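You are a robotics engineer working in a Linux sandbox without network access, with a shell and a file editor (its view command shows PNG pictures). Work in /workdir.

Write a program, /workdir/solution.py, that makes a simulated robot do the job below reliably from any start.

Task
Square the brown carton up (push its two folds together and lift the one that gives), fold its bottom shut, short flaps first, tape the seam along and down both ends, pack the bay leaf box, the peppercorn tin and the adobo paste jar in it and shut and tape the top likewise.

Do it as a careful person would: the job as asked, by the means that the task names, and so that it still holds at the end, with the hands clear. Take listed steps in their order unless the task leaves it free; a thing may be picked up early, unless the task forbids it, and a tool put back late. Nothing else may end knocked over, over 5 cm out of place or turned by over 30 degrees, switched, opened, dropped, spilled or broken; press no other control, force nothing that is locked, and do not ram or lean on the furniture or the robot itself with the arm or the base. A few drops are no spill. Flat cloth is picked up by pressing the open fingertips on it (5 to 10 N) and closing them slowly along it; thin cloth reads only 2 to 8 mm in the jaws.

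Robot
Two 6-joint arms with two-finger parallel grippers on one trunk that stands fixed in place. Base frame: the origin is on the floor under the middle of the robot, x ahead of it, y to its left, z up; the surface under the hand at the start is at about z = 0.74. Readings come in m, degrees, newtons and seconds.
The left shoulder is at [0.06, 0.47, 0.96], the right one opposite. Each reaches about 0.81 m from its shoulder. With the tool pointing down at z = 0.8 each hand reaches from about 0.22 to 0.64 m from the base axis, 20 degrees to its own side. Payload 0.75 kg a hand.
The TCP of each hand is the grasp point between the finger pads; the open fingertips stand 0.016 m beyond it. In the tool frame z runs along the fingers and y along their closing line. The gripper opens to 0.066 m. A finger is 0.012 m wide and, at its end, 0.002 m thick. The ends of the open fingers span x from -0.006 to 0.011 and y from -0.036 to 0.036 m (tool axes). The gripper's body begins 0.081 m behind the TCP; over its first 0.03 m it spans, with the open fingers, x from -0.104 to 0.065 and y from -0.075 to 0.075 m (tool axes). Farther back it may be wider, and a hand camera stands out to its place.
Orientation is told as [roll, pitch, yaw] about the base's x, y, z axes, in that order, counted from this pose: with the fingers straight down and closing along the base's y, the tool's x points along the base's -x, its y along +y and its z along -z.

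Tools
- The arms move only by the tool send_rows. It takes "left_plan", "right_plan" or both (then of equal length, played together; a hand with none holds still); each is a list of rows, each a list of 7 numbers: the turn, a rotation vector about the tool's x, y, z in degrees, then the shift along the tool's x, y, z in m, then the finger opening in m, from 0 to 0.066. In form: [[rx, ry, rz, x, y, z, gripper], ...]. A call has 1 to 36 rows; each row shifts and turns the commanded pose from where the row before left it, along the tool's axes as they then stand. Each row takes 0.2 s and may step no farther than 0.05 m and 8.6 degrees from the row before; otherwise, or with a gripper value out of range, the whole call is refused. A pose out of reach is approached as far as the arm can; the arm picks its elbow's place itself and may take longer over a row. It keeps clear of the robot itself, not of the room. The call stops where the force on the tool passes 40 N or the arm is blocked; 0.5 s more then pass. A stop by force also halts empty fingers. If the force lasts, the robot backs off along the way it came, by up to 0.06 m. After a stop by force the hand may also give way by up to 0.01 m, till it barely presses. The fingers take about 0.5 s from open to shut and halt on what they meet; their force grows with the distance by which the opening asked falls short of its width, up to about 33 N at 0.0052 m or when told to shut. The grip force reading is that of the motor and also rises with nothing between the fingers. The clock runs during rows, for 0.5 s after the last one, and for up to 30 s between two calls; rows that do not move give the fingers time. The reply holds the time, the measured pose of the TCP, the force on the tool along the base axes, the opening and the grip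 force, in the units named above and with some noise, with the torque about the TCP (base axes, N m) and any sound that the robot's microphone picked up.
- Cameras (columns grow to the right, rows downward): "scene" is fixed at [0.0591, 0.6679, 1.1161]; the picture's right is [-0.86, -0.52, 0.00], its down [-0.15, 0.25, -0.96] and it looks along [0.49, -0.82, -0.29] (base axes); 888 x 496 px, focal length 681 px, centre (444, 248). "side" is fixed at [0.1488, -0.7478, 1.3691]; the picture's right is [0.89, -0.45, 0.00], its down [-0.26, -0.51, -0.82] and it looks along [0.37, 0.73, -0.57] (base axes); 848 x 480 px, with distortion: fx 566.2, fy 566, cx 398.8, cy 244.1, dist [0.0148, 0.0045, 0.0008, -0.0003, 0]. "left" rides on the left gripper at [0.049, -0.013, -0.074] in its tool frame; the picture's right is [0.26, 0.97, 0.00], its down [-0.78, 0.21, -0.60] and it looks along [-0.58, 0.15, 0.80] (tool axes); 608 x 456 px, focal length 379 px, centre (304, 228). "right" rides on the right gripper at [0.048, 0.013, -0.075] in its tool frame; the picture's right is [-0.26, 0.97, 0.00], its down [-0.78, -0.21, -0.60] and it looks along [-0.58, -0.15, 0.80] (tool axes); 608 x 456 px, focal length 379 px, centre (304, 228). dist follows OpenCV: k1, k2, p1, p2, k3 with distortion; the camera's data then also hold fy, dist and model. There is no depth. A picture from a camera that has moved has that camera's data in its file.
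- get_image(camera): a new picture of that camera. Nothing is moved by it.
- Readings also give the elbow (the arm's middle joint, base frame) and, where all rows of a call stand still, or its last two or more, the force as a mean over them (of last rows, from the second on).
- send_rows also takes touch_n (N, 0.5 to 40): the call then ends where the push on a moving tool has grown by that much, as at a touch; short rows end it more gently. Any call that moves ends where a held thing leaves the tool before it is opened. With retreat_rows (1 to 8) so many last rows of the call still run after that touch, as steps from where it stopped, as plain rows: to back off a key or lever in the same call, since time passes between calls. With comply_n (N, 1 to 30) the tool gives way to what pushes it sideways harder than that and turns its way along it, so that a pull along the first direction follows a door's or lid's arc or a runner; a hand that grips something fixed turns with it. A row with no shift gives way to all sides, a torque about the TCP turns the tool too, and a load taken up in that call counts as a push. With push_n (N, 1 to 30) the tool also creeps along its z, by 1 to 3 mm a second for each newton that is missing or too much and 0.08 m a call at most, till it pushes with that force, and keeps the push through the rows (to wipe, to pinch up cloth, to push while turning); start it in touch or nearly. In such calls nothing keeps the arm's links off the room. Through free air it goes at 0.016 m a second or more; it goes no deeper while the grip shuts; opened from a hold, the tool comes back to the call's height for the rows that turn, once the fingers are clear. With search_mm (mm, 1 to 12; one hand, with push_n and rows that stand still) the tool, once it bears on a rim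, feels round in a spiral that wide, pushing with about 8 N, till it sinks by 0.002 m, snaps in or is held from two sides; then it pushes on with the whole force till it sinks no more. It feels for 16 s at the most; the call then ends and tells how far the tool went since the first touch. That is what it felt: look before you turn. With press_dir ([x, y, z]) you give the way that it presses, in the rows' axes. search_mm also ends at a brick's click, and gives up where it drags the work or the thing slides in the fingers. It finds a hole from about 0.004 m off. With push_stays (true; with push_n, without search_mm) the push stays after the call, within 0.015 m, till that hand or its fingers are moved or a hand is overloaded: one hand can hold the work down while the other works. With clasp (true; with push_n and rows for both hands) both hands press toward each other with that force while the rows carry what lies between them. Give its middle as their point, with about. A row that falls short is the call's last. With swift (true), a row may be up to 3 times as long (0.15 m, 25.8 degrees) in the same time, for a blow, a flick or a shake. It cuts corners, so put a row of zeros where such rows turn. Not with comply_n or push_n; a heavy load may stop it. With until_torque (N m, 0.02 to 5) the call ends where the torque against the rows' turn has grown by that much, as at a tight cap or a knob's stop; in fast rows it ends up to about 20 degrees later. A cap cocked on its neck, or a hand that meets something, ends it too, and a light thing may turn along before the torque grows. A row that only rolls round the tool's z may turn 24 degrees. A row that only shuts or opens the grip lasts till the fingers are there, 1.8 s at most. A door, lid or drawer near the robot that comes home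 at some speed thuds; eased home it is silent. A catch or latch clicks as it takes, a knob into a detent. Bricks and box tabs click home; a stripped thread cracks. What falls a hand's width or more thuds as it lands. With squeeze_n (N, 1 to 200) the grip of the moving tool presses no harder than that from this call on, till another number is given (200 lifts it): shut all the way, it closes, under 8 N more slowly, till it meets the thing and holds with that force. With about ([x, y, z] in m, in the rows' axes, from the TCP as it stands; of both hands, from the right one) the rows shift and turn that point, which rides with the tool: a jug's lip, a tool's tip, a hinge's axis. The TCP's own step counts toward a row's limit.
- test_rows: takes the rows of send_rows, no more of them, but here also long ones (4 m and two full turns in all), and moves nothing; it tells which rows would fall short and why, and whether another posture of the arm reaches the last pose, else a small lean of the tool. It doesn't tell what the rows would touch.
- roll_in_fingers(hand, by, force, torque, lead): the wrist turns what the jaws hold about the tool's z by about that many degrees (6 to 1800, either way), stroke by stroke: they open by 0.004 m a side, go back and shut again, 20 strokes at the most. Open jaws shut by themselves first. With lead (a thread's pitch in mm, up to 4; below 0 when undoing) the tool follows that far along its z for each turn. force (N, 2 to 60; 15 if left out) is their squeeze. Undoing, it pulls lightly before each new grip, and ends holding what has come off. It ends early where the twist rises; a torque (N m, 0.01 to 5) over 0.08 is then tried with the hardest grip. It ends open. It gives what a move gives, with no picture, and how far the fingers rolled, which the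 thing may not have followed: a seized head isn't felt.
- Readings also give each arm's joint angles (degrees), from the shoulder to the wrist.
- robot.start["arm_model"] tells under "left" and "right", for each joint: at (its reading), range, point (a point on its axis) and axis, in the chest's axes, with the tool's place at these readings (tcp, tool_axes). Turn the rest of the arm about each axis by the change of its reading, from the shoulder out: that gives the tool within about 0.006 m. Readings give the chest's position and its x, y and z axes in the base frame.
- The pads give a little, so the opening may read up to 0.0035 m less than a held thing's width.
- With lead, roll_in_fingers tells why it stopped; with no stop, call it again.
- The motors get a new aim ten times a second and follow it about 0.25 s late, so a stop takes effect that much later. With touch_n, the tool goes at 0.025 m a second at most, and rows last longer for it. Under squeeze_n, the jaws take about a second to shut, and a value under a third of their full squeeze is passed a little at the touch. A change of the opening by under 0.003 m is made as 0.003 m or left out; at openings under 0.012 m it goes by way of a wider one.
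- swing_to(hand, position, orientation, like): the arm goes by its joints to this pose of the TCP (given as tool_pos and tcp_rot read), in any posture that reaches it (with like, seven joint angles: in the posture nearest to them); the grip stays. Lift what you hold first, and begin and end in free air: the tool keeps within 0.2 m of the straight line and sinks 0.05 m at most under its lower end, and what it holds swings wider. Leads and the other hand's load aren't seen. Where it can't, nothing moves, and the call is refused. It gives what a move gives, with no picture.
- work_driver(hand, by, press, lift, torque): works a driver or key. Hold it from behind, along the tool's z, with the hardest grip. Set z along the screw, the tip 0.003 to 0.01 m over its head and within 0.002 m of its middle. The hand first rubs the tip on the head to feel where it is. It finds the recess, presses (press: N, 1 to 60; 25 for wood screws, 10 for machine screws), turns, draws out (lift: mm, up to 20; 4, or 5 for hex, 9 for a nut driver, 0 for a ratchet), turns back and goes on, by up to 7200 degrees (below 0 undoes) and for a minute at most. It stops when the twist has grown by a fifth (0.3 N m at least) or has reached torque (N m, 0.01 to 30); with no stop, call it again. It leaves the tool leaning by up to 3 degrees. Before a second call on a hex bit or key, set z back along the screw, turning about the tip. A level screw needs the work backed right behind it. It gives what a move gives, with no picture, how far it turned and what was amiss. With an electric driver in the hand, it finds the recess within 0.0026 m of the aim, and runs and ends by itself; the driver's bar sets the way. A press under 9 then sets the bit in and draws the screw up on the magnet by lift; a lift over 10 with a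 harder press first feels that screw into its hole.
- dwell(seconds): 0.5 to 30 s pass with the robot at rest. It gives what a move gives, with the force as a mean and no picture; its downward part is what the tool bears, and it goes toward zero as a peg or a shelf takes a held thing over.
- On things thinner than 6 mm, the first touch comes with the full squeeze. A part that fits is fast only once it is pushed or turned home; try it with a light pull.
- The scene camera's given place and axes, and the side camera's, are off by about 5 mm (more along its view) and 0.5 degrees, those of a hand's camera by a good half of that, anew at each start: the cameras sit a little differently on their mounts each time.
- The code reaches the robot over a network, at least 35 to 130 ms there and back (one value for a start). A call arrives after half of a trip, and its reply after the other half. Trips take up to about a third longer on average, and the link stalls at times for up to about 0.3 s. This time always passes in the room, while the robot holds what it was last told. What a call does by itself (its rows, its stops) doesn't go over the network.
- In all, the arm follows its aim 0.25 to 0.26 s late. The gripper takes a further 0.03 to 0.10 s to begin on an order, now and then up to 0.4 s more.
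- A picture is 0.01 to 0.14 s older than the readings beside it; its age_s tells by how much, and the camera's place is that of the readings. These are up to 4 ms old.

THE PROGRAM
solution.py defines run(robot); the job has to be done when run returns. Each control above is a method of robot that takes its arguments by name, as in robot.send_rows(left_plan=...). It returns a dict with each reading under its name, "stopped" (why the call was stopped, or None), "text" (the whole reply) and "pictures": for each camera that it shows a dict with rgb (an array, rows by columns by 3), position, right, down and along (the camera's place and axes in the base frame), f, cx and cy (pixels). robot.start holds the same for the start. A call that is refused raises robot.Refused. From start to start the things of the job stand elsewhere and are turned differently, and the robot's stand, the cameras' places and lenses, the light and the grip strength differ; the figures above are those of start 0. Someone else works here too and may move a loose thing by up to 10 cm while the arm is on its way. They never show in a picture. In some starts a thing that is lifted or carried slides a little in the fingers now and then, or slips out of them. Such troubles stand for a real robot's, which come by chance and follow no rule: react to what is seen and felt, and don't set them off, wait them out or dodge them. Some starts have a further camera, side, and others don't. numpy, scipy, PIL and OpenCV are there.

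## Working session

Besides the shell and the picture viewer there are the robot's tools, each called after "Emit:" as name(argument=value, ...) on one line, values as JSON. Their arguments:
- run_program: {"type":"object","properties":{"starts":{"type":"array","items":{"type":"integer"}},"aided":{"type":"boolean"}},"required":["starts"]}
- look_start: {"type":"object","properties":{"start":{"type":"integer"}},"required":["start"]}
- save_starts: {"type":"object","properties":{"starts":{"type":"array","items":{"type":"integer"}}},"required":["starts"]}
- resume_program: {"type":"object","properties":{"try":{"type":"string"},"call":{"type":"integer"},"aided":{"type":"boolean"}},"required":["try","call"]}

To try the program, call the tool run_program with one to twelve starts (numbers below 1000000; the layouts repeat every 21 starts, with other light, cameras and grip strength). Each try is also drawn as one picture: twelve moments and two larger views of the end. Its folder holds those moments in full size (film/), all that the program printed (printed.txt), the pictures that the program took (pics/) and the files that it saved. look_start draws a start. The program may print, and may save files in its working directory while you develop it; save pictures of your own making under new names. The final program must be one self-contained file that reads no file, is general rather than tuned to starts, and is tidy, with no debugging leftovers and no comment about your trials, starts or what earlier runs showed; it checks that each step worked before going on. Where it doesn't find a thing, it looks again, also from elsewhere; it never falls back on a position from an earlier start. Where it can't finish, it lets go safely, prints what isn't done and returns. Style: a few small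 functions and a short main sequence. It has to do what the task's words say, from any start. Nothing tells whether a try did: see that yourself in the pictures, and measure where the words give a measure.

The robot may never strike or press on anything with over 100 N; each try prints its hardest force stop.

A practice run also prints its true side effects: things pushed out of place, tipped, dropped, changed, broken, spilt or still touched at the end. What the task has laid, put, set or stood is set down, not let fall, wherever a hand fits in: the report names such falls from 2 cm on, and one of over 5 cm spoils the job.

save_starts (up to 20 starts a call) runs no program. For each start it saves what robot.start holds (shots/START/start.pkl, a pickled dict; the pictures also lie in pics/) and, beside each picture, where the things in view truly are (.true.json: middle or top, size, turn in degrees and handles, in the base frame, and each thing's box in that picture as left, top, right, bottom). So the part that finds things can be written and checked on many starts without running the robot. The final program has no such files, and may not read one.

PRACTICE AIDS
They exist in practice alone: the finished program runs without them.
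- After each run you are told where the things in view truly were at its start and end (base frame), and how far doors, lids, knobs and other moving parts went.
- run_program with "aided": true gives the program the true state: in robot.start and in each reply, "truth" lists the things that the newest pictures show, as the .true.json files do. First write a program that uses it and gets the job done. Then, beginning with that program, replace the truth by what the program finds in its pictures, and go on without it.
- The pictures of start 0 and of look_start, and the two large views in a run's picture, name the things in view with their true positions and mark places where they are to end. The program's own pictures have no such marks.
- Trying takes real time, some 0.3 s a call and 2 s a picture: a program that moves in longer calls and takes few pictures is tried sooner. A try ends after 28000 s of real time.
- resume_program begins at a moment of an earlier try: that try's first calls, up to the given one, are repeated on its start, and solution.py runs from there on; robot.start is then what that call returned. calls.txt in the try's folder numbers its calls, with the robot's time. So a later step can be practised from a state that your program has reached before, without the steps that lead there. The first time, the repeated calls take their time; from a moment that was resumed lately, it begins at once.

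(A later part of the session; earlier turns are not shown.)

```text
truly, parts that move: brown carton left bottom flap turns from 90 (shut) to 0 (open) degrees: 0 at the start, 0 to 123.1 on the way, 89.7 at the end; brown carton front bottom flap turns from 90 (shut) to 0 (open) degrees: 0 at the start, 0 to 90.3 on the way, 90 at the end; brown carton left wall turns from 90 (shut) to 0 (open) degrees: 2 at the start, 2 to 135 on the way, 89.4 at the end; brown carton back bottom flap turns from 90 (shut) to 0 (open) degrees: 0 at the start, 0 to 90.3 on the way, 90 at the end; brown carton right bottom flap turns from 90 (shut) to 0 (open) degrees: -0 at the start, -0 to 118 on the way, 89.7 at the end; brown carton back wall turns from 90 (shut) to 0 (open) degrees: 178 at the start, 45 to 178 on the way, 90.6 at the end; brown carton left top flap turns from 90 (shut) to 0 (open) degrees: 0 at the start, 0 to 112.2 on the way, 90 at the end; brown carton front top flap turns from 90 (shut) to 0 (open) degrees: 0 at the start, -2.7 to 90.3 on the way, 90.3 at the end
The carton is packed, and taped below and above.

start 444: the program ran to its end; ended at 1067 s after 534 calls; force stops 0; side effects: none; picture: runs/079_start444/film.png
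truly, at the start (base frame, m): brown carton middle [0.424, -0.28, 0.742], turned -86.0 degrees; bay leaf box middle [0.567, 0.053, 0.762], turned -121.0 degrees; brown carton inside top [0.38, -0.282, 0.818], turned -86.0 degrees; peppercorn tin middle [0.501, 0.098, 0.764], turned -125.0 degrees; adobo paste jar middle [0.435, 0.144, 0.764], turned -125.0 degrees; brown carton left wall middle [0.422, -0.245, 0.748], turned to 2.0 degrees (shut 90.0, open 0.0); brown carton left bottom flap middle [0.337, -0.25, 0.748], turned to 0.0 degrees (shut 90.0, open 0.0); brown carton front bottom flap middle [0.336, -0.285, 0.742], turned to 0.0 degrees (shut 90.0, open 0.0); brown carton left top flap middle [0.507, -0.239, 0.748], turned to 0.0 degrees (shut 90.0, open 0.0); brown carton back wall middle [0.433, -0.429, 0.751], turned to 178.0 degrees (shut 90.0, open 0.0); brown carton front top flap middle [0.513, -0.274, 0.742], turned to 0.0 degrees (shut 90.0, open 0.0); brown carton back bottom flap middle [0.345, -0.435, 0.751], turned to 0.0 degrees (shut 90.0, open 0.0); pink tray middle [0.501, 0.098, 0.747], turned -125.0 degrees; brown carton back top flap middle [0.522, -0.424, 0.751], turned to 0.0 degrees (shut 90.0, open 0.0); leaflet middle [0.703, -0.275, 0.873], turned -91.0 degrees; red tape gun middle [0.418, -0.648, 0.769], turned -10.0 degrees
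truly, at the end (base frame, m): brown carton middle [0.34, -0.192, 0.792], turned 83.0 degrees; bay leaf box middle [0.567, 0.068, 0.762], turned -112.0 degrees; brown carton inside top [0.416, -0.201, 0.748], turned 83.0 degrees; peppercorn tin middle [0.461, -0.243, 0.768], turned -159.0 degrees; adobo paste jar middle [0.369, -0.237, 0.768], turned 25.0 degrees; pink tray middle [0.503, 0.104, 0.747], turned -123.0 degrees; brown carton right top flap middle [0.429, -0.089, 0.877], turned to 0.3 degrees (shut 90.0, open 0.0); brown carton right wall middle [0.43, -0.089, 0.792], turned to 89.2 degrees (shut 90.0, open 0.0); brown carton right bottom flap middle [0.426, -0.127, 0.746], turned to 89.9 degrees (shut 90.0, open 0.0); brown carton back top flap middle [0.493, -0.208, 0.881], turned to -0.1 degrees (shut 90.0, open 0.0); brown carton left top flap middle [0.404, -0.31, 0.877], turned to 1.2 degrees (shut 90.0, open 0.0); brown carton back wall middle [0.493, -0.208, 0.792], turned to 90.8 degrees (shut 90.0, open 0.0); red tape gun middle [0.422, -0.67, 0.769], turned -10.0 degrees; brown carton front top flap middle [0.34, -0.192, 0.881], turned to 0.4 degrees (shut 90.0, open 0.0); brown carton back bottom flap middle [0.455, -0.204, 0.742], turned to 90.2 degrees (shut 90.0, open 0.0); brown carton front bottom flap middle [0.378, -0.197, 0.742], turned to 90.2 degrees (shut 90.0, open 0.0)
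truly, parts that move: brown carton left wall turns from 90 (shut) to 0 (open) degrees: 2 at the start, 2 to 135 on the way, 89.2 at the end; brown carton left bottom flap turns from 90 (shut) to 0 (open) degrees: 0 at the start, 0 to 119.8 on the way, 89.9 at the end; brown carton front bottom flap turns from 90 (shut) to 0 (open) degrees: 0 at the start, 0 to 90.7 on the way, 90.2 at the end; brown carton left top flap turns from 90 (shut) to 0 (open) degrees: 0 at the start, 0 to 3.6 on the way, 1.2 at the end; brown carton back wall turns from 90 (shut) to 0 (open) degrees: 178 at the start, 45 to 178 on the way, 90.8 at the end; brown carton front top flap turns from 90 (shut) to 0 (open) degrees: 0 at the start, -2.4 to 1.1 on the way, 0.4 at the end; brown carton back bottom flap turns from 90 (shut) to 0 (open) degrees: 0 at the start, 0 to 90.3 on the way, 90.2 at the end; brown carton back top flap turns from 90 (shut) to 0 (open) degrees: 0 at the start, -0.9 to 7.5 on the way, -0.1 at the end
Stopped, as the left hand cannot reach [0.583 0.075 0.857]. Not done: packing thing 3 of 3; shutting its top and taping one end; turning it round again; taping the other end of its top; putting the tape gun back
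Not cleared away, as the left hand cannot reach [0.582 0.073 0.857]
Not cleared away, as the left hand cannot reach [0.58  0.073 0.857]

start 445: the program ran to its end; ended at 1580 s after 814 calls; force stops 0; side effects: none; picture: runs/079_start445/film.png
truly, at the start (base frame, m): brown carton middle [0.532, -0.163, 0.742], turned -94.0 degrees; bay leaf box middle [0.541, 0.068, 0.762], turned -149.0 degrees; brown carton inside top [0.487, -0.16, 0.818], turned -94.0 degrees; peppercorn tin middle [0.505, 0.14, 0.764], turned -153.0 degrees; adobo paste jar middle [0.468, 0.211, 0.764], turned -153.0 degrees; brown carton front bottom flap middle [0.443, -0.157, 0.742], turned to 0.0 degrees (shut 90.0, open 0.0); brown carton back bottom flap middle [0.433, -0.307, 0.751], turned to 0.0 degrees (shut 90.0, open 0.0); brown carton left bottom flap middle [0.449, -0.123, 0.748], turned to 0.0 degrees (shut 90.0, open 0.0); brown carton right bottom flap middle [0.435, -0.342, 0.744], turned to -0.0 degrees (shut 90.0, open 0.0); brown carton back wall middle [0.522, -0.313, 0.751], turned to 178.0 degrees (shut 90.0, open 0.0); brown carton left wall middle [0.534, -0.128, 0.748], turned to 2.0 degrees (shut 90.0, open 0.0); brown carton right wall middle [0.52, -0.348, 0.744], turned to 2.0 degrees (shut 90.0, open 0.0); pink tray middle [0.505, 0.14, 0.747], turned -153.0 degrees; brown carton front top flap middle [0.62, -0.169, 0.742], turned to 0.0 degrees (shut 90.0, open 0.0); brown carton left top flap middle [0.619, -0.134, 0.748], turned to 0.0 degrees (shut 90.0, open 0.0); brown carton back top flap middle [0.611, -0.319, 0.751], turned to 0.0 degrees (shut 90.0, open 0.0)
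truly, at the end (base frame, m): brown carton middle [0.505, -0.171, 0.792], turned -98.0 degrees; bay leaf box middle [0.394, -0.202, 0.765], turned -7.0 degrees; brown carton inside top [0.429, -0.16, 0.748], turned -98.0 degrees; peppercorn tin middle [0.388, -0.111, 0.768], turned -14.0 degrees; adobo paste jar middle [0.469, -0.126, 0.768], turned 165.0 degrees; red tape gun middle [0.527, -0.551, 0.769], turned 1.0 degrees; brown carton left top flap middle [0.44, -0.087, 0.839], turned to 90.0 degrees (shut 90.0, open 0.0); brown carton back top flap middle [0.391, -0.155, 0.843], turned to 90.3 degrees (shut 90.0, open 0.0); brown carton front top flap middle [0.468, -0.165, 0.843], turned to 90.3 degrees (shut 90.0, open 0.0); brown carton left wall middle [0.446, -0.049, 0.792], turned to 89.8 degrees (shut 90.0, open 0.0); brown carton back wall middle [0.353, -0.149, 0.792], turned to 90.2 degrees (shut 90.0, open 0.0); brown carton right top flap middle [0.418, -0.233, 0.839], turned to 90.0 degrees (shut 90.0, open 0.0); brown carton right wall middle [0.413, -0.271, 0.792], turned to 89.8 degrees (shut 90.0, open 0.0); brown carton left bottom flap middle [0.44, -0.087, 0.745], turned to 89.7 degrees (shut 90.0, open 0.0); brown carton back bottom flap middle [0.391, -0.155, 0.742], turned to 90.0 degrees (shut 90.0, open 0.0); brown carton front bottom flap middle [0.468, -0.165, 0.742], turned to 90.0 degrees (shut 90.0, open 0.0)
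truly, parts that move: brown carton front bottom flap turns from 90 (shut) to 0 (open) degrees: 0 at the start, 0 to 90.3 on the way, 90 at the end; brown carton back bottom flap turns from 90 (shut) to 0 (open) degrees: 0 at the start, 0 to 90.3 on the way, 90 at the end; brown carton left bottom flap turns from 90 (shut) to 0 (open) degrees: 0 at the start, 0 to 121.3 on the way, 89.7 at the end; brown carton right bottom flap turns from 90 (shut) to 0 (open) degrees: -0 at the start, -0 to 115.6 on the way, 89.7 at the end; brown carton back wall turns from 90 (shut) to 0 (open) degrees: 178 at the start, 45 to 178 on the way, 90.2 at the end; brown carton left wall turns from 90 (shut) to 0 (open) degrees: 2 at the start, 2 to 135 on the way, 89.8 at the end; brown carton right wall turns from 90 (shut) to 0 (open) degrees: 2 at the start, 2 to 135 on the way, 89.8 at the end; brown carton front top flap turns from 90 (shut) to 0 (open) degrees: 0 at the start, -2.7 to 90.3 on the way, 90.3 at the end
The carton is packed, and taped below and above.

start 446: the program ran to its end; ended at 1493 s after 800 calls; force stops 0; side effects: none; picture: runs/079_start446/film.png
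truly, at the start (base frame, m): brown carton middle [0.338, -0.145, 0.742], turned -60.0 degrees; bay leaf box middle [0.334, 0.192, 0.762], turned 59.0 degrees; brown carton inside top [0.3, -0.167, 0.818], turned -60.0 degrees; peppercorn tin middle [0.399, 0.146, 0.764], turned 55.0 degrees; adobo paste jar middle [0.464, 0.1, 0.764], turned 55.0 degrees; pink tray middle [0.399, 0.146, 0.747], turned 55.0 degrees; brown carton left top flap middle [0.395, -0.073, 0.748], turned to 0.0 degrees (shut 90.0, open 0.0); brown carton left wall middle [0.321, -0.115, 0.748], turned to 2.0 degrees (shut 90.0, open 0.0); brown carton left bottom flap middle [0.247, -0.157, 0.748], turned to 0.0 degrees (shut 90.0, open 0.0); brown carton front bottom flap middle [0.261, -0.189, 0.742], turned to 0.0 degrees (shut 90.0, open 0.0); brown carton front top flap middle [0.416, -0.101, 0.742], turned to 0.0 degrees (shut 90.0, open 0.0); brown carton back wall middle [0.413, -0.275, 0.751], turned to 178.0 degrees (shut 90.0, open 0.0); brown carton back bottom flap middle [0.335, -0.319, 0.751], turned to 0.0 degrees (shut 90.0, open 0.0); brown carton back top flap middle [0.49, -0.232, 0.751], turned to 0.0 degrees (shut 90.0, open 0.0); brown carton right wall middle [0.43, -0.306, 0.744], turned to 2.0 degrees (shut 90.0, open 0.0); brown carton right bottom flap middle [0.356, -0.348, 0.744], turned to -0.0 degrees (shut 90.0, open 0.0)
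truly, at the end (base frame, m): brown carton middle [0.497, -0.175, 0.792], turned -100.0 degrees; bay leaf box middle [0.386, -0.203, 0.765], turned 172.0 degrees; brown carton inside top [0.421, -0.161, 0.748], turned -100.0 degrees; peppercorn tin middle [0.379, -0.122, 0.767], turned -136.0 degrees; adobo paste jar middle [0.471, -0.127, 0.768], turned 40.0 degrees; red tape gun middle [0.496, -0.634, 0.769], turned -21.0 degrees; brown carton left top flap middle [0.434, -0.089, 0.839], turned to 90.0 degrees (shut 90.0, open 0.0); brown carton back top flap middle [0.383, -0.155, 0.843], turned to 90.3 degrees (shut 90.0, open 0.0); brown carton front top flap middle [0.459, -0.168, 0.843], turned to 90.3 degrees (shut 90.0, open 0.0); brown carton left wall middle [0.441, -0.052, 0.792], turned to 89.6 degrees (shut 90.0, open 0.0); brown carton back wall middle [0.345, -0.149, 0.792], turned to 90.4 degrees (shut 90.0, open 0.0); brown carton right top flap middle [0.408, -0.234, 0.839], turned to 90.0 degrees (shut 90.0, open 0.0); brown carton left bottom flap middle [0.434, -0.089, 0.745], turned to 89.7 degrees (shut 90.0, open 0.0); brown carton back bottom flap middle [0.383, -0.155, 0.742], turned to 90.0 degrees (shut 90.0, open 0.0); pink tray middle [0.399, 0.146, 0.747], turned 55.0 degrees; brown carton right wall middle [0.401, -0.272, 0.792], turned to 89.6 degrees (shut 90.0, open 0.0)
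truly, parts that move: brown carton left top flap turns from 90 (shut) to 0 (open) degrees: 0 at the start, 0 to 114.5 on the way, 90 at the end; brown carton left wall turns from 90 (shut) to 0 (open) degrees: 2 at the start, 2 to 135 on the way, 89.6 at the end; brown carton left bottom flap turns from 90 (shut) to 0 (open) degrees: 0 at the start, 0 to 121.2 on the way, 89.7 at the end; brown carton front bottom flap turns from 90 (shut) to 0 (open) degrees: 0 at the start, 0 to 90.3 on the way, 90 at the end; brown carton front top flap turns from 90 (shut) to 0 (open) degrees: 0 at the start, -2.7 to 90.3 on the way, 90.3 at the end; brown carton back wall turns from 90 (shut) to 0 (open) degrees: 178 at the start, 45 to 178 on the way, 90.4 at the end; brown carton back bottom flap turns from 90 (shut) to 0 (open) degrees: 0 at the start, 0 to 90.3 on the way, 90 at the end; brown carton back top flap turns from 90 (shut) to 0 (open) degrees: 0 at the start, -0.9 to 90.3 on the way, 90.3 at the end
The carton is packed, and taped below and above.

start 447: the program ran to its end; ended at 1334 s after 752 calls; force stops 0; side effects: none; picture: runs/079_start447/film.png
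truly, at the start (base frame, m): brown carton middle [0.397, -0.098, 0.742], turned -81.0 degrees; bay leaf box middle [0.381, 0.252, 0.762], turned 76.0 degrees; brown carton inside top [0.353, -0.105, 0.818], turned -81.0 degrees; peppercorn tin middle [0.457, 0.227, 0.764], turned 72.0 degrees; adobo paste jar middle [0.533, 0.201, 0.764], turned 72.0 degrees; brown carton left bottom flap middle [0.308, -0.077, 0.748], turned to 0.0 degrees (shut 90.0, open 0.0); brown carton left wall middle [0.392, -0.063, 0.748], turned to 2.0 degrees (shut 90.0, open 0.0); brown carton front bottom flap middle [0.31, -0.112, 0.742], turned to 0.0 degrees (shut 90.0, open 0.0); brown carton left top flap middle [0.476, -0.049, 0.748], turned to 0.0 degrees (shut 90.0, open 0.0); brown carton front top flap middle [0.485, -0.083, 0.742], turned to 0.0 degrees (shut 90.0, open 0.0); brown carton back bottom flap middle [0.334, -0.26, 0.751], turned to 0.0 degrees (shut 90.0, open 0.0); brown carton back wall middle [0.422, -0.245, 0.751], turned to 178.0 degrees (shut 90.0, open 0.0); pink tray middle [0.457, 0.227, 0.747], turned 72.0 degrees; brown carton back top flap middle [0.509, -0.231, 0.751], turned to 0.0 degrees (shut 90.0, open 0.0); brown carton right bottom flap middle [0.344, -0.294, 0.744], turned to -0.0 degrees (shut 90.0, open 0.0); brown carton right wall middle [0.427, -0.28, 0.744], turned to 2.0 degrees (shut 90.0, open 0.0)
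truly, at the end (base frame, m): brown carton middle [0.506, -0.178, 0.792], turned -103.0 degrees; bay leaf box middle [0.393, -0.199, 0.765], turned 168.0 degrees; brown carton inside top [0.431, -0.161, 0.748], turned -103.0 degrees; peppercorn tin middle [0.393, -0.112, 0.768], turned -115.0 degrees; adobo paste jar middle [0.477, -0.13, 0.768], turned 63.0 degrees; brown carton left top flap middle [0.447, -0.089, 0.839], turned to 90.0 degrees (shut 90.0, open 0.0); red tape gun middle [0.427, -0.501, 0.769], turned 0.0 degrees; brown carton back top flap middle [0.393, -0.153, 0.843], turned to 90.3 degrees (shut 90.0, open 0.0); brown carton right top flap middle [0.415, -0.233, 0.839], turned to 90.0 degrees (shut 90.0, open 0.0); brown carton right wall middle [0.406, -0.27, 0.792], turned to 89.7 degrees (shut 90.0, open 0.0); brown carton front top flap middle [0.469, -0.169, 0.843], turned to 90.3 degrees (shut 90.0, open 0.0); brown carton left wall middle [0.456, -0.052, 0.792], turned to 89.7 degrees (shut 90.0, open 0.0); brown carton back wall middle [0.356, -0.145, 0.792], turned to 90.3 degrees (shut 90.0, open 0.0); brown carton left bottom flap middle [0.447, -0.089, 0.745], turned to 89.7 degrees (shut 90.0, open 0.0); brown carton right bottom flap middle [0.415, -0.233, 0.745], turned to 89.7 degrees (shut 90.0, open 0.0); brown carton back bottom flap middle [0.393, -0.153, 0.742], turned to 90.0 degrees (shut 90.0, open 0.0)
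truly, parts that move: brown carton left bottom flap turns from 90 (shut) to 0 (open) degrees: 0 at the start, 0 to 122.3 on the way, 89.7 at the end; brown carton left wall turns from 90 (shut) to 0 (open) degrees: 2 at the start, 2 to 135 on the way, 89.7 at the end; brown carton front bottom flap turns from 90 (shut) to 0 (open) degrees: 0 at the start, 0 to 90.3 on the way, 90 at the end; brown carton left top flap turns from 90 (shut) to 0 (open) degrees: 0 at the start, 0 to 110.8 on the way, 90 at the end; brown carton front top flap turns from 90 (shut) to 0 (open) degrees: 0 at the start, -3.1 to 90.3 on the way, 90.3 at the end; brown carton back bottom flap turns from 90 (shut) to 0 (open) degrees: 0 at the start, 0 to 90.3 on the way, 90 at the end; brown carton back wall turns from 90 (shut) to 0 (open) degrees: 178 at the start, 45 to 178 on the way, 90.3 at the end; brown carton back top flap turns from 90 (shut) to 0 (open) degrees: 0 at the start, -0.9 to 90.3 on the way, 90.3 at the end
The carton is packed, and taped below and above.

start 448: the program ran to its end; ended at 1459 s after 787 calls; force stops 0; side effects: none; picture: runs/079_start448/film.png
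truly, at the start (base frame, m): bay leaf box middle [0.582, 0.125, 0.762], turned -79.0 degrees; brown carton inside top [0.46, -0.179, 0.818], turned -119.0 degrees; peppercorn tin middle [0.502, 0.114, 0.764], turned -83.0 degrees; adobo paste jar middle [0.423, 0.104, 0.764], turned -83.0 degrees; pink tray middle [0.502, 0.114, 0.747], turned -83.0 degrees; brown carton back bottom flap middle [0.348, -0.288, 0.751], turned to 0.0 degrees (shut 90.0, open 0.0); brown carton back wall middle [0.425, -0.331, 0.751], turned to 178.0 degrees (shut 90.0, open 0.0); brown carton right bottom flap middle [0.334, -0.32, 0.744], turned to -0.0 degrees (shut 90.0, open 0.0); brown carton right wall middle [0.408, -0.362, 0.744], turned to 2.0 degrees (shut 90.0, open 0.0); brown carton back top flap middle [0.502, -0.375, 0.751], turned to 0.0 degrees (shut 90.0, open 0.0); brown carton front bottom flap middle [0.422, -0.157, 0.742], turned to 0.0 degrees (shut 90.0, open 0.0); brown carton left bottom flap middle [0.442, -0.129, 0.748], turned to 0.0 degrees (shut 90.0, open 0.0); brown carton left wall middle [0.516, -0.17, 0.748], turned to 2.0 degrees (shut 90.0, open 0.0); brown carton right top flap middle [0.482, -0.404, 0.744], turned to -0.0 degrees (shut 90.0, open 0.0); brown carton front top flap middle [0.576, -0.245, 0.742], turned to 0.0 degrees (shut 90.0, open 0.0); brown carton left top flap middle [0.59, -0.212, 0.748], turned to 0.0 degrees (shut 90.0, open 0.0)
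truly, at the end (base frame, m): brown carton middle [0.51, -0.17, 0.792], turned -99.0 degrees; bay leaf box middle [0.399, -0.202, 0.765], turned -7.0 degrees; peppercorn tin middle [0.393, -0.111, 0.768], turned 68.0 degrees; adobo paste jar middle [0.485, -0.121, 0.768], turned -91.0 degrees; red tape gun middle [0.444, -0.618, 0.769], turned 23.0 degrees; brown carton left top flap middle [0.446, -0.087, 0.839], turned to 90.0 degrees (shut 90.0, open 0.0); brown carton back top flap middle [0.396, -0.154, 0.843], turned to 90.3 degrees (shut 90.0, open 0.0); brown carton front top flap middle [0.473, -0.165, 0.843], turned to 90.3 degrees (shut 90.0, open 0.0); brown carton left wall middle [0.451, -0.049, 0.792], turned to 89.5 degrees (shut 90.0, open 0.0); brown carton back wall middle [0.358, -0.148, 0.792], turned to 90.5 degrees (shut 90.0, open 0.0); brown carton right top flap middle [0.423, -0.232, 0.839], turned to 90.0 degrees (shut 90.0, open 0.0); brown carton left bottom flap middle [0.446, -0.087, 0.745], turned to 89.7 degrees (shut 90.0, open 0.0); brown carton right wall middle [0.417, -0.27, 0.792], turned to 89.5 degrees (shut 90.0, open 0.0); brown carton back bottom flap middle [0.396, -0.154, 0.742], turned to 90.0 degrees (shut 90.0, open 0.0); pink tray middle [0.502, 0.114, 0.747], turned -83.0 degrees; brown carton front bottom flap middle [0.473, -0.165, 0.742], turned to 90.0 degrees (shut 90.0, open 0.0)
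truly, parts that move: brown carton back bottom flap turns from 90 (shut) to 0 (open) degrees: 0 at the start, 0 to 90.3 on the way, 90 at the end; brown carton back wall turns from 90 (shut) to 0 (open) degrees: 178 at the start, 45 to 178 on the way, 90.5 at the end; brown carton right bottom flap turns from 90 (shut) to 0 (open) degrees: -0 at the start, -0 to 117 on the way, 89.7 at the end; brown carton right wall turns from 90 (shut) to 0 (open) degrees: 2 at the start, 2 to 135 on the way, 89.5 at the end; brown carton back top flap turns from 90 (shut) to 0 (open) degrees: 0 at the start, -0.5 to 90.3 on the way, 90.3 at the end; brown carton front bottom flap turns from 90 (shut) to 0 (open) degrees: 0 at the start, 0 to 90.6 on the way, 90 at the end; brown carton left bottom flap turns from 90 (shut) to 0 (open) degrees: 0 at the start, 0 to 120.6 on the way, 89.7 at the end; brown carton left wall turns from 90 (shut) to 0 (open) degrees: 2 at the start, 2 to 135 on the way, 89.5 at the end
The carton is packed, and taped below and above.

start 449: the program ran to its end; ended at 1414 s after 794 calls; force stops 0; side effects: none; picture: runs/079_start449/film.png
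truly, at the start (base frame, m): brown carton middle [0.445, -0.145, 0.742], turned -90.0 degrees; bay leaf box middle [0.37, 0.211, 0.762], turned 16.0 degrees; brown carton inside top [0.4, -0.145, 0.818], turned -90.0 degrees; peppercorn tin middle [0.387, 0.133, 0.764], turned 12.0 degrees; adobo paste jar middle [0.403, 0.055, 0.764], turned 12.0 degrees; pink tray middle [0.387, 0.133, 0.747], turned 12.0 degrees; brown carton front bottom flap middle [0.356, -0.145, 0.742], turned to 0.0 degrees (shut 90.0, open 0.0); brown carton left bottom flap middle [0.36, -0.11, 0.748], turned to 0.0 degrees (shut 90.0, open 0.0); brown carton back bottom flap middle [0.356, -0.295, 0.751], turned to 0.0 degrees (shut 90.0, open 0.0); brown carton left wall middle [0.445, -0.11, 0.748], turned to 2.0 degrees (shut 90.0, open 0.0); brown carton back wall middle [0.445, -0.295, 0.751], turned to 178.0 degrees (shut 90.0, open 0.0); brown carton right bottom flap middle [0.36, -0.33, 0.744], turned to -0.0 degrees (shut 90.0, open 0.0); brown carton left top flap middle [0.53, -0.11, 0.748], turned to 0.0 degrees (shut 90.0, open 0.0); brown carton front top flap middle [0.534, -0.145, 0.742], turned to 0.0 degrees (shut 90.0, open 0.0); brown carton back top flap middle [0.534, -0.295, 0.751], turned to 0.0 degrees (shut 90.0, open 0.0); brown carton right top flap middle [0.53, -0.33, 0.744], turned to -0.0 degrees (shut 90.0, open 0.0)
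truly, at the end (base frame, m): brown carton middle [0.498, -0.171, 0.792], turned -101.0 degrees; bay leaf box middle [0.386, -0.199, 0.765], turned 169.0 degrees; brown carton inside top [0.423, -0.157, 0.748], turned -101.0 degrees; peppercorn tin middle [0.385, -0.109, 0.768], turned 88.0 degrees; adobo paste jar middle [0.467, -0.123, 0.768], turned -56.0 degrees; red tape gun middle [0.459, -0.546, 0.769], turned 0.0 degrees; brown carton left top flap middle [0.437, -0.085, 0.839], turned to 90.0 degrees (shut 90.0, open 0.0); brown carton back top flap middle [0.384, -0.151, 0.843], turned to 90.3 degrees (shut 90.0, open 0.0); brown carton front top flap middle [0.461, -0.164, 0.843], turned to 90.3 degrees (shut 90.0, open 0.0); brown carton left wall middle [0.443, -0.048, 0.792], turned to 89.3 degrees (shut 90.0, open 0.0); brown carton right top flap middle [0.409, -0.23, 0.839], turned to 90.0 degrees (shut 90.0, open 0.0); brown carton back wall middle [0.347, -0.144, 0.792], turned to 90.7 degrees (shut 90.0, open 0.0); brown carton right wall middle [0.402, -0.268, 0.792], turned to 89.3 degrees (shut 90.0, open 0.0); brown carton left bottom flap middle [0.437, -0.085, 0.745], turned to 89.7 degrees (shut 90.0, open 0.0); pink tray middle [0.387, 0.133, 0.747], turned 12.0 degrees; brown carton back bottom flap middle [0.384, -0.151, 0.742], turned to 90.0 degrees (shut 90.0, open 0.0)
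truly, parts that move: brown carton front bottom flap turns from 90 (shut) to 0 (open) degrees: 0 at the start, 0 to 90.3 on the way, 90 at the end; brown carton left bottom flap turns from 90 (shut) to 0 (open) degrees: 0 at the start, 0 to 119.8 on the way, 89.7 at the end; brown carton back bottom flap turns from 90 (shut) to 0 (open) degrees: 0 at the start, 0 to 90.3 on the way, 90 at the end; brown carton left wall turns from 90 (shut) to 0 (open) degrees: 2 at the start, 2 to 135 on the way, 89.3 at the end; brown carton back wall turns from 90 (shut) to 0 (open) degrees: 178 at the start, 45 to 178 on the way, 90.7 at the end; brown carton right bottom flap turns from 90 (shut) to 0 (open) degrees: -0 at the start, -0 to 114.4 on the way, 89.7 at the end; brown carton left top flap turns from 90 (shut) to 0 (open) degrees: 0 at the start, 0 to 113.7 on the way, 90 at the end; brown carton front top flap turns from 90 (shut) to 0 (open) degrees: 0 at the start, -0.7 to 90.3 on the way, 90.3 at the end
The carton is packed, and taped below and above.

start 450: the program ran to its end; ended at 1486 s after 833 calls; force stops 0; side effects: none; picture: runs/079_start450/film.png
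truly, at the start (base frame, m): brown carton middle [0.45, -0.248, 0.742], turned -82.0 degrees; bay leaf box middle [0.448, 0.02, 0.762], turned 112.0 degrees; brown carton inside top [0.406, -0.254, 0.818], turned -82.0 degrees; peppercorn tin middle [0.524, 0.044, 0.764], turned 108.0 degrees; adobo paste jar middle [0.6, 0.068, 0.764], turned 108.0 degrees; pink tray middle [0.524, 0.044, 0.747], turned 108.0 degrees; brown carton front bottom flap middle [0.362, -0.259, 0.742], turned to 0.0 degrees (shut 90.0, open 0.0); brown carton left bottom flap middle [0.361, -0.224, 0.748], turned to 0.0 degrees (shut 90.0, open 0.0); brown carton back bottom flap middle [0.382, -0.408, 0.751], turned to 0.0 degrees (shut 90.0, open 0.0); brown carton left wall middle [0.446, -0.213, 0.748], turned to 2.0 degrees (shut 90.0, open 0.0); brown carton right bottom flap middle [0.39, -0.442, 0.744], turned to -0.0 degrees (shut 90.0, open 0.0); brown carton back wall middle [0.47, -0.396, 0.751], turned to 178.0 degrees (shut 90.0, open 0.0); brown carton right wall middle [0.474, -0.431, 0.744], turned to 2.0 degrees (shut 90.0, open 0.0); brown carton left top flap middle [0.53, -0.202, 0.748], turned to 0.0 degrees (shut 90.0, open 0.0); brown carton front top flap middle [0.538, -0.236, 0.742], turned to 0.0 degrees (shut 90.0, open 0.0); brown carton back top flap middle [0.558, -0.385, 0.751], turned to 0.0 degrees (shut 90.0, open 0.0)
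truly, at the end (base frame, m): brown carton middle [0.48, -0.221, 0.792], turned -99.0 degrees; bay leaf box middle [0.369, -0.251, 0.765], turned -8.0 degrees; brown carton inside top [0.404, -0.21, 0.748], turned -99.0 degrees; peppercorn tin middle [0.368, -0.174, 0.767], turned -82.0 degrees; adobo paste jar middle [0.453, -0.177, 0.768], turned 68.0 degrees; red tape gun middle [0.455, -0.592, 0.769], turned 6.0 degrees; brown carton left top flap middle [0.415, -0.137, 0.839], turned to 90.0 degrees (shut 90.0, open 0.0); brown carton back top flap middle [0.366, -0.205, 0.843], turned to 90.3 degrees (shut 90.0, open 0.0); brown carton right top flap middle [0.393, -0.283, 0.839], turned to 90.0 degrees (shut 90.0, open 0.0); brown carton left wall middle [0.421, -0.099, 0.792], turned to 89.6 degrees (shut 90.0, open 0.0); brown carton right wall middle [0.387, -0.321, 0.792], turned to 89.6 degrees (shut 90.0, open 0.0); brown carton front top flap middle [0.442, -0.215, 0.843], turned to 90.3 degrees (shut 90.0, open 0.0); brown carton back wall middle [0.328, -0.199, 0.792], turned to 90.4 degrees (shut 90.0, open 0.0); brown carton left bottom flap middle [0.415, -0.137, 0.745], turned to 89.7 degrees (shut 90.0, open 0.0); brown carton back bottom flap middle [0.366, -0.205, 0.742], turned to 90.0 degrees (shut 90.0, open 0.0); leaflet middle [0.755, -0.367, 0.873], turned -94.0 degrees
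truly, parts that move: brown carton front bottom flap turns from 90 (shut) to 0 (open) degrees: 0 at the start, 0 to 90.3 on the way, 90 at the end; brown carton left bottom flap turns from 90 (shut) to 0 (open) degrees: 0 at the start, 0 to 119.1 on the way, 89.7 at the end; brown carton back bottom flap turns from 90 (shut) to 0 (open) degrees: 0 at the start, 0 to 90.3 on the way, 90 at the end; brown carton left wall turns from 90 (shut) to 0 (open) degrees: 2 at the start, 2 to 135 on the way, 89.6 at the end; brown carton right bottom flap turns from 90 (shut) to 0 (open) degrees: -0 at the start, -0 to 115.8 on the way, 89.7 at the end; brown carton back wall turns from 90 (shut) to 0 (open) degrees: 178 at the start, 45 to 178 on the way, 90.4 at the end; brown carton right wall turns from 90 (shut) to 0 (open) degrees: 2 at the start, 2 to 135 on the way, 89.6 at the end; brown carton left top flap turns from 90 (shut) to 0 (open) degrees: 0 at the start, 0 to 113.7 on the way, 90 at the end
The carton is packed, and taped below and above.

start 451: the program ran to its end; ended at 1382 s after 765 calls; force stops 0; side effects: none; picture: runs/079_start451/film.png
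truly, at the start (base frame, m): brown carton middle [0.423, -0.038, 0.742], turned -91.0 degrees; bay leaf box middle [0.579, 0.196, 0.762], turned -166.0 degrees; brown carton inside top [0.379, -0.037, 0.818], turned -91.0 degrees; peppercorn tin middle [0.565, 0.274, 0.764], turned -170.0 degrees; adobo paste jar middle [0.55, 0.353, 0.764], turned -170.0 degrees; brown carton front bottom flap middle [0.335, -0.037, 0.742], turned to 0.0 degrees (shut 90.0, open 0.0); brown carton left bottom flap middle [0.339, -0.001, 0.748], turned to 0.0 degrees (shut 90.0, open 0.0); brown carton left wall middle [0.424, -0.003, 0.748], turned to 2.0 degrees (shut 90.0, open 0.0); brown carton back bottom flap middle [0.332, -0.186, 0.751], turned to 0.0 degrees (shut 90.0, open 0.0); brown carton back wall middle [0.421, -0.188, 0.751], turned to 178.0 degrees (shut 90.0, open 0.0); brown carton right bottom flap middle [0.335, -0.222, 0.744], turned to -0.0 degrees (shut 90.0, open 0.0); brown carton right wall middle [0.42, -0.223, 0.744], turned to 2.0 degrees (shut 90.0, open 0.0); brown carton left top flap middle [0.509, -0.004, 0.748], turned to 0.0 degrees (shut 90.0, open 0.0); brown carton front top flap middle [0.512, -0.04, 0.742], turned to 0.0 degrees (shut 90.0, open 0.0); pink tray middle [0.565, 0.274, 0.747], turned -170.0 degrees; brown carton back top flap middle [0.51, -0.189, 0.751], turned to 0.0 degrees (shut 90.0, open 0.0)
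truly, at the end (base frame, m): brown carton middle [0.502, -0.181, 0.792], turned -100.0 degrees; bay leaf box middle [0.389, -0.214, 0.765], turned -10.0 degrees; brown carton inside top [0.426, -0.168, 0.748], turned -100.0 degrees; peppercorn tin middle [0.385, -0.121, 0.768], turned -32.0 degrees; adobo paste jar middle [0.472, -0.145, 0.767], turned 126.0 degrees; brown carton right top flap middle [0.413, -0.241, 0.839], turned to 90.0 degrees (shut 90.0, open 0.0); red tape gun middle [0.452, -0.461, 0.769], turned -9.0 degrees; brown carton right wall middle [0.407, -0.279, 0.792], turned to 89.5 degrees (shut 90.0, open 0.0); brown carton left top flap middle [0.439, -0.096, 0.839], turned to 90.0 degrees (shut 90.0, open 0.0); brown carton back top flap middle [0.388, -0.162, 0.843], turned to 90.3 degrees (shut 90.0, open 0.0); brown carton front top flap middle [0.464, -0.175, 0.843], turned to 90.3 degrees (shut 90.0, open 0.0); brown carton left wall middle [0.445, -0.058, 0.792], turned to 89.5 degrees (shut 90.0, open 0.0); brown carton back wall middle [0.35, -0.156, 0.792], turned to 90.5 degrees (shut 90.0, open 0.0); brown carton right bottom flap middle [0.413, -0.241, 0.745], turned to 89.7 degrees (shut 90.0, open 0.0); brown carton left bottom flap middle [0.439, -0.096, 0.745], turned to 89.7 degrees (shut 90.0, open 0.0); brown carton front bottom flap middle [0.464, -0.175, 0.742], turned to 90.0 degrees (shut 90.0, open 0.0)
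truly, parts that move: brown carton front bottom flap turns from 90 (shut) to 0 (open) degrees: 0 at the start, 0 to 90.6 on the way, 90 at the end; brown carton left bottom flap turns from 90 (shut) to 0 (open) degrees: 0 at the start, 0 to 122.7 on the way, 89.7 at the end; brown carton left wall turns from 90 (shut) to 0 (open) degrees: 2 at the start, 2 to 135 on the way, 89.5 at the end; brown carton back bottom flap turns from 90 (shut) to 0 (open) degrees: 0 at the start, -0.1 to 90.3 on the way, 90 at the end; brown carton back wall turns from 90 (shut) to 0 (open) degrees: 178 at the start, 45 to 178 on the way, 90.5 at the end; brown carton right bottom flap turns from 90 (shut) to 0 (open) degrees: -0 at the start, -0 to 114.8 on the way, 89.7 at the end; brown carton right wall turns from 90 (shut) to 0 (open) degrees: 2 at the start, 2 to 135 on the way, 89.5 at the end; brown carton left top flap turns from 90 (shut) to 0 (open) degrees: 0 at the start, 0 to 110.9 on the way, 90 at the end
The carton is packed, and taped below and above.

start 452: the program ran to its end; ended at 1450 s after 798 calls; force stops 0; side effects: none; picture: runs/079_start452/film.png
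truly, at the start (base frame, m): brown carton middle [0.478, -0.206, 0.742], turned -101.0 degrees; bay leaf box middle [0.469, 0.128, 0.762], turned 79.0 degrees; brown carton inside top [0.434, -0.197, 0.818], turned -101.0 degrees; peppercorn tin middle [0.546, 0.107, 0.764], turned 75.0 degrees; adobo paste jar middle [0.623, 0.086, 0.764], turned 75.0 degrees; brown carton front bottom flap middle [0.391, -0.188, 0.742], turned to 0.0 degrees (shut 90.0, open 0.0); brown carton left bottom flap middle [0.402, -0.154, 0.748], turned to 0.0 degrees (shut 90.0, open 0.0); brown carton back bottom flap middle [0.361, -0.335, 0.751], turned to 0.0 degrees (shut 90.0, open 0.0); brown carton left wall middle [0.485, -0.171, 0.748], turned to 2.0 degrees (shut 90.0, open 0.0); brown carton right bottom flap middle [0.358, -0.37, 0.744], turned to -0.0 degrees (shut 90.0, open 0.0); brown carton back wall middle [0.448, -0.353, 0.751], turned to 178.0 degrees (shut 90.0, open 0.0); brown carton left top flap middle [0.568, -0.188, 0.748], turned to 0.0 degrees (shut 90.0, open 0.0); brown carton front top flap middle [0.565, -0.223, 0.742], turned to 0.0 degrees (shut 90.0, open 0.0); brown carton back top flap middle [0.536, -0.37, 0.751], turned to 0.0 degrees (shut 90.0, open 0.0); pink tray middle [0.546, 0.107, 0.747], turned 75.0 degrees; leaflet middle [0.769, -0.306, 0.873], turned -84.0 degrees
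truly, at the end (base frame, m): brown carton middle [0.516, -0.182, 0.792], turned -101.0 degrees; bay leaf box middle [0.403, -0.213, 0.765], turned -10.0 degrees; brown carton inside top [0.44, -0.167, 0.748], turned -101.0 degrees; peppercorn tin middle [0.4, -0.118, 0.768], turned -145.0 degrees; adobo paste jar middle [0.493, -0.136, 0.768], turned 33.0 degrees; red tape gun middle [0.53, -0.654, 0.769], turned 16.0 degrees; brown carton left top flap middle [0.454, -0.095, 0.839], turned to 90.0 degrees (shut 90.0, open 0.0); brown carton back top flap middle [0.402, -0.161, 0.843], turned to 90.3 degrees (shut 90.0, open 0.0); brown carton front top flap middle [0.478, -0.174, 0.843], turned to 90.3 degrees (shut 90.0, open 0.0); brown carton left wall middle [0.461, -0.058, 0.792], turned to 89.5 degrees (shut 90.0, open 0.0); brown carton back wall middle [0.365, -0.154, 0.792], turned to 90.5 degrees (shut 90.0, open 0.0); brown carton right top flap middle [0.426, -0.24, 0.839], turned to 90.0 degrees (shut 90.0, open 0.0); brown carton left bottom flap middle [0.454, -0.095, 0.745], turned to 89.7 degrees (shut 90.0, open 0.0); brown carton back bottom flap middle [0.402, -0.161, 0.742], turned to 90.0 degrees (shut 90.0, open 0.0); brown carton right wall middle [0.419, -0.278, 0.792], turned to 89.5 degrees (shut 90.0, open 0.0); brown carton front bottom flap middle [0.478, -0.174, 0.742], turned to 90.0 degrees (shut 90.0, open 0.0)
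truly, parts that move: brown carton front bottom flap turns from 90 (shut) to 0 (open) degrees: 0 at the start, 0 to 90.3 on the way, 90 at the end; brown carton left bottom flap turns from 90 (shut) to 0 (open) degrees: 0 at the start, 0 to 116.9 on the way, 89.7 at the end; brown carton back bottom flap turns from 90 (shut) to 0 (open) degrees: 0 at the start, 0 to 90.3 on the way, 90 at the end; brown carton left wall turns from 90 (shut) to 0 (open) degrees: 2 at the start, 2 to 135 on the way, 89.5 at the end; brown carton right bottom flap turns from 90 (shut) to 0 (open) degrees: -0 at the start, -0 to 115.5 on the way, 89.7 at the end; brown carton back wall turns from 90 (shut) to 0 (open) degrees: 178 at the start, 45 to 178 on the way, 90.5 at the end; brown carton left top flap turns from 90 (shut) to 0 (open) degrees: 0 at the start, 0 to 113.6 on the way, 90 at the end; brown carton front top flap turns from 90 (shut) to 0 (open) degrees: 0 at the start, -1.7 to 90.3 on the way, 90.3 at the end
The carton is packed, and taped below and above.
```

```bash
cd /workdir; ./lq 079 'TROUBLE|FAILED|MOVED|REPOST' 200 14
```

```text
== 441
TROUBLE the bay leaf box has moved @ ['<lambda>', 'pack', 'pack_one', 'pick', 'hover_over']
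TROUBLE the adobo paste jar has moved @ ['<lambda>', 'pack', 'pack_one', 'pick', 'hover_over']
    MOVED bay leaf box [0.476, -0.148, 0.765] [0.482, -0.153, 0.765] -6.0 -1.0 0 calls 593 594
    MOVED peppercorn tin [0.484, -0.229, 0.768] [0.496, -0.233, 0.768] -161.0 -156.0 0 calls 593 594
== 442
== 443
    MOVED brown carton [0.355, -0.169, 0.792] [0.363, -0.168, 0.792] 81.0 81.0 90 calls 409 432
    REPOSTURE left [ 19.  14.   1.  34. -78. -93.]
== 444
TROUBLE the bay leaf box is not in the fingers @ ['<lambda>', 'pack', 'pack_one', 'pick', 'check_held']
TROUBLE stopped in row 6 (left hand): the held thing left the tool; the commanded pose is now the measured one @ ['withdraw', 'move']
TROUBLE the left hand cannot reach [0.581 0.076 0.857] @ ['withdraw', 'find_lying', 'topple', 'one', 'move', 'steps', 'solve']
TROUBLE the left hand cannot reach [0.583 0.076 0.857] @ ['withdraw', 'find_lying', 'topple', 'one', 'move', 'steps', 'solve']
TROUBLE the left hand cannot reach [0.584 0.076 0.857] @ ['withdraw', 'find_lying', 'topple', 'one', 'move', 'steps', 'solve']
TROUBLE the left hand cannot reach [0.584 0.075 0.857] @ ['withdraw', 'find_lying', 'topple', 'one', 'move', 'steps', 'solve']
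TROUBLE the left hand cannot reach [0.583 0.076 0.857] @ ['withdraw', 'find_lying', 'topple', 'one', 'move', 'steps', 'solve']
TROUBLE the left hand cannot reach [0.583 0.075 0.857] @ ['withdraw', 'find_lying', 'topple', 'one', 'move', 'steps', 'solve']
== 445
    MOVED bay leaf box [0.541, 0.068, 0.762] [0.545, 0.074, 0.762] -149.0 -148.0 0 calls 120 121
TROUBLE stopped in row 7 (left hand): the held thing left the tool; the commanded pose is now the measured one @ ['<lambda>', 'pack', 'pack_one', 'put_down', 'send', 'travel', 'move']
TROUBLE the bay leaf box has slid in the fingers @ ['<lambda>', 'pack', 'pack_one', 'pick']
TROUBLE the bay leaf box has moved @ ['<lambda>', 'pack', 'pack_one', 'pick', 'hover_over']
== 446
    MOVED brown carton [0.338, -0.145, 0.742] [0.387, -0.12, 0.742] -60.0 -98.0 0 calls 81 82
TROUBLE the adobo paste jar has moved @ ['<lambda>', 'pack', 'pack_one', 'pick', 'hover_over']
== 447
== 448
    MOVED brown carton [0.499, -0.201, 0.742] [0.385, -0.127, 0.742] -119.0 -79.0 0 calls 42 106
    MOVED brown carton [0.387, -0.205, 0.792] [0.393, -0.205, 0.792] 83.0 84.0 90 calls 402 425
    MOVED peppercorn tin [0.508, -0.264, 0.79] [0.467, -0.229, 0.789] -111.0 -112.0 2 calls 546 547
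    MOVED bay leaf box [0.465, -0.144, 0.765] [0.471, -0.146, 0.765] 171.0 169.0 0 calls 610 611
    REPOSTURE left [  19.   16.   -1.   45.  -75. -105.]
== 449
    MOVED brown carton [0.375, -0.182, 0.742] [0.352, -0.175, 0.742] -93.0 -80.0 0 calls 107 108
    MOVED peppercorn tin [0.501, -0.265, 0.768] [0.498, -0.266, 0.774] -92.0 -92.0 1 calls 555 556
    MOVED peppercorn tin [0.494, -0.265, 0.786] [0.452, -0.227, 0.777] -92.0 -91.0 9 calls 557 558
== 450
TROUBLE stopped in row 6 (left hand): the held thing left the tool; the commanded pose is now the measured one @ ['<lambda>', 'pack', 'pack_one', 'put_down', 'send', 'travel', 'move']
    MOVED pink tray [0.527, 0.049, 0.747] [0.549, 0.058, 0.747] 107.0 113.0 0 calls 730 755
== 451
== 452
    MOVED brown carton [0.447, -0.12, 0.742] [0.398, -0.1, 0.742] -108.0 -79.0 0 calls 78 79
```

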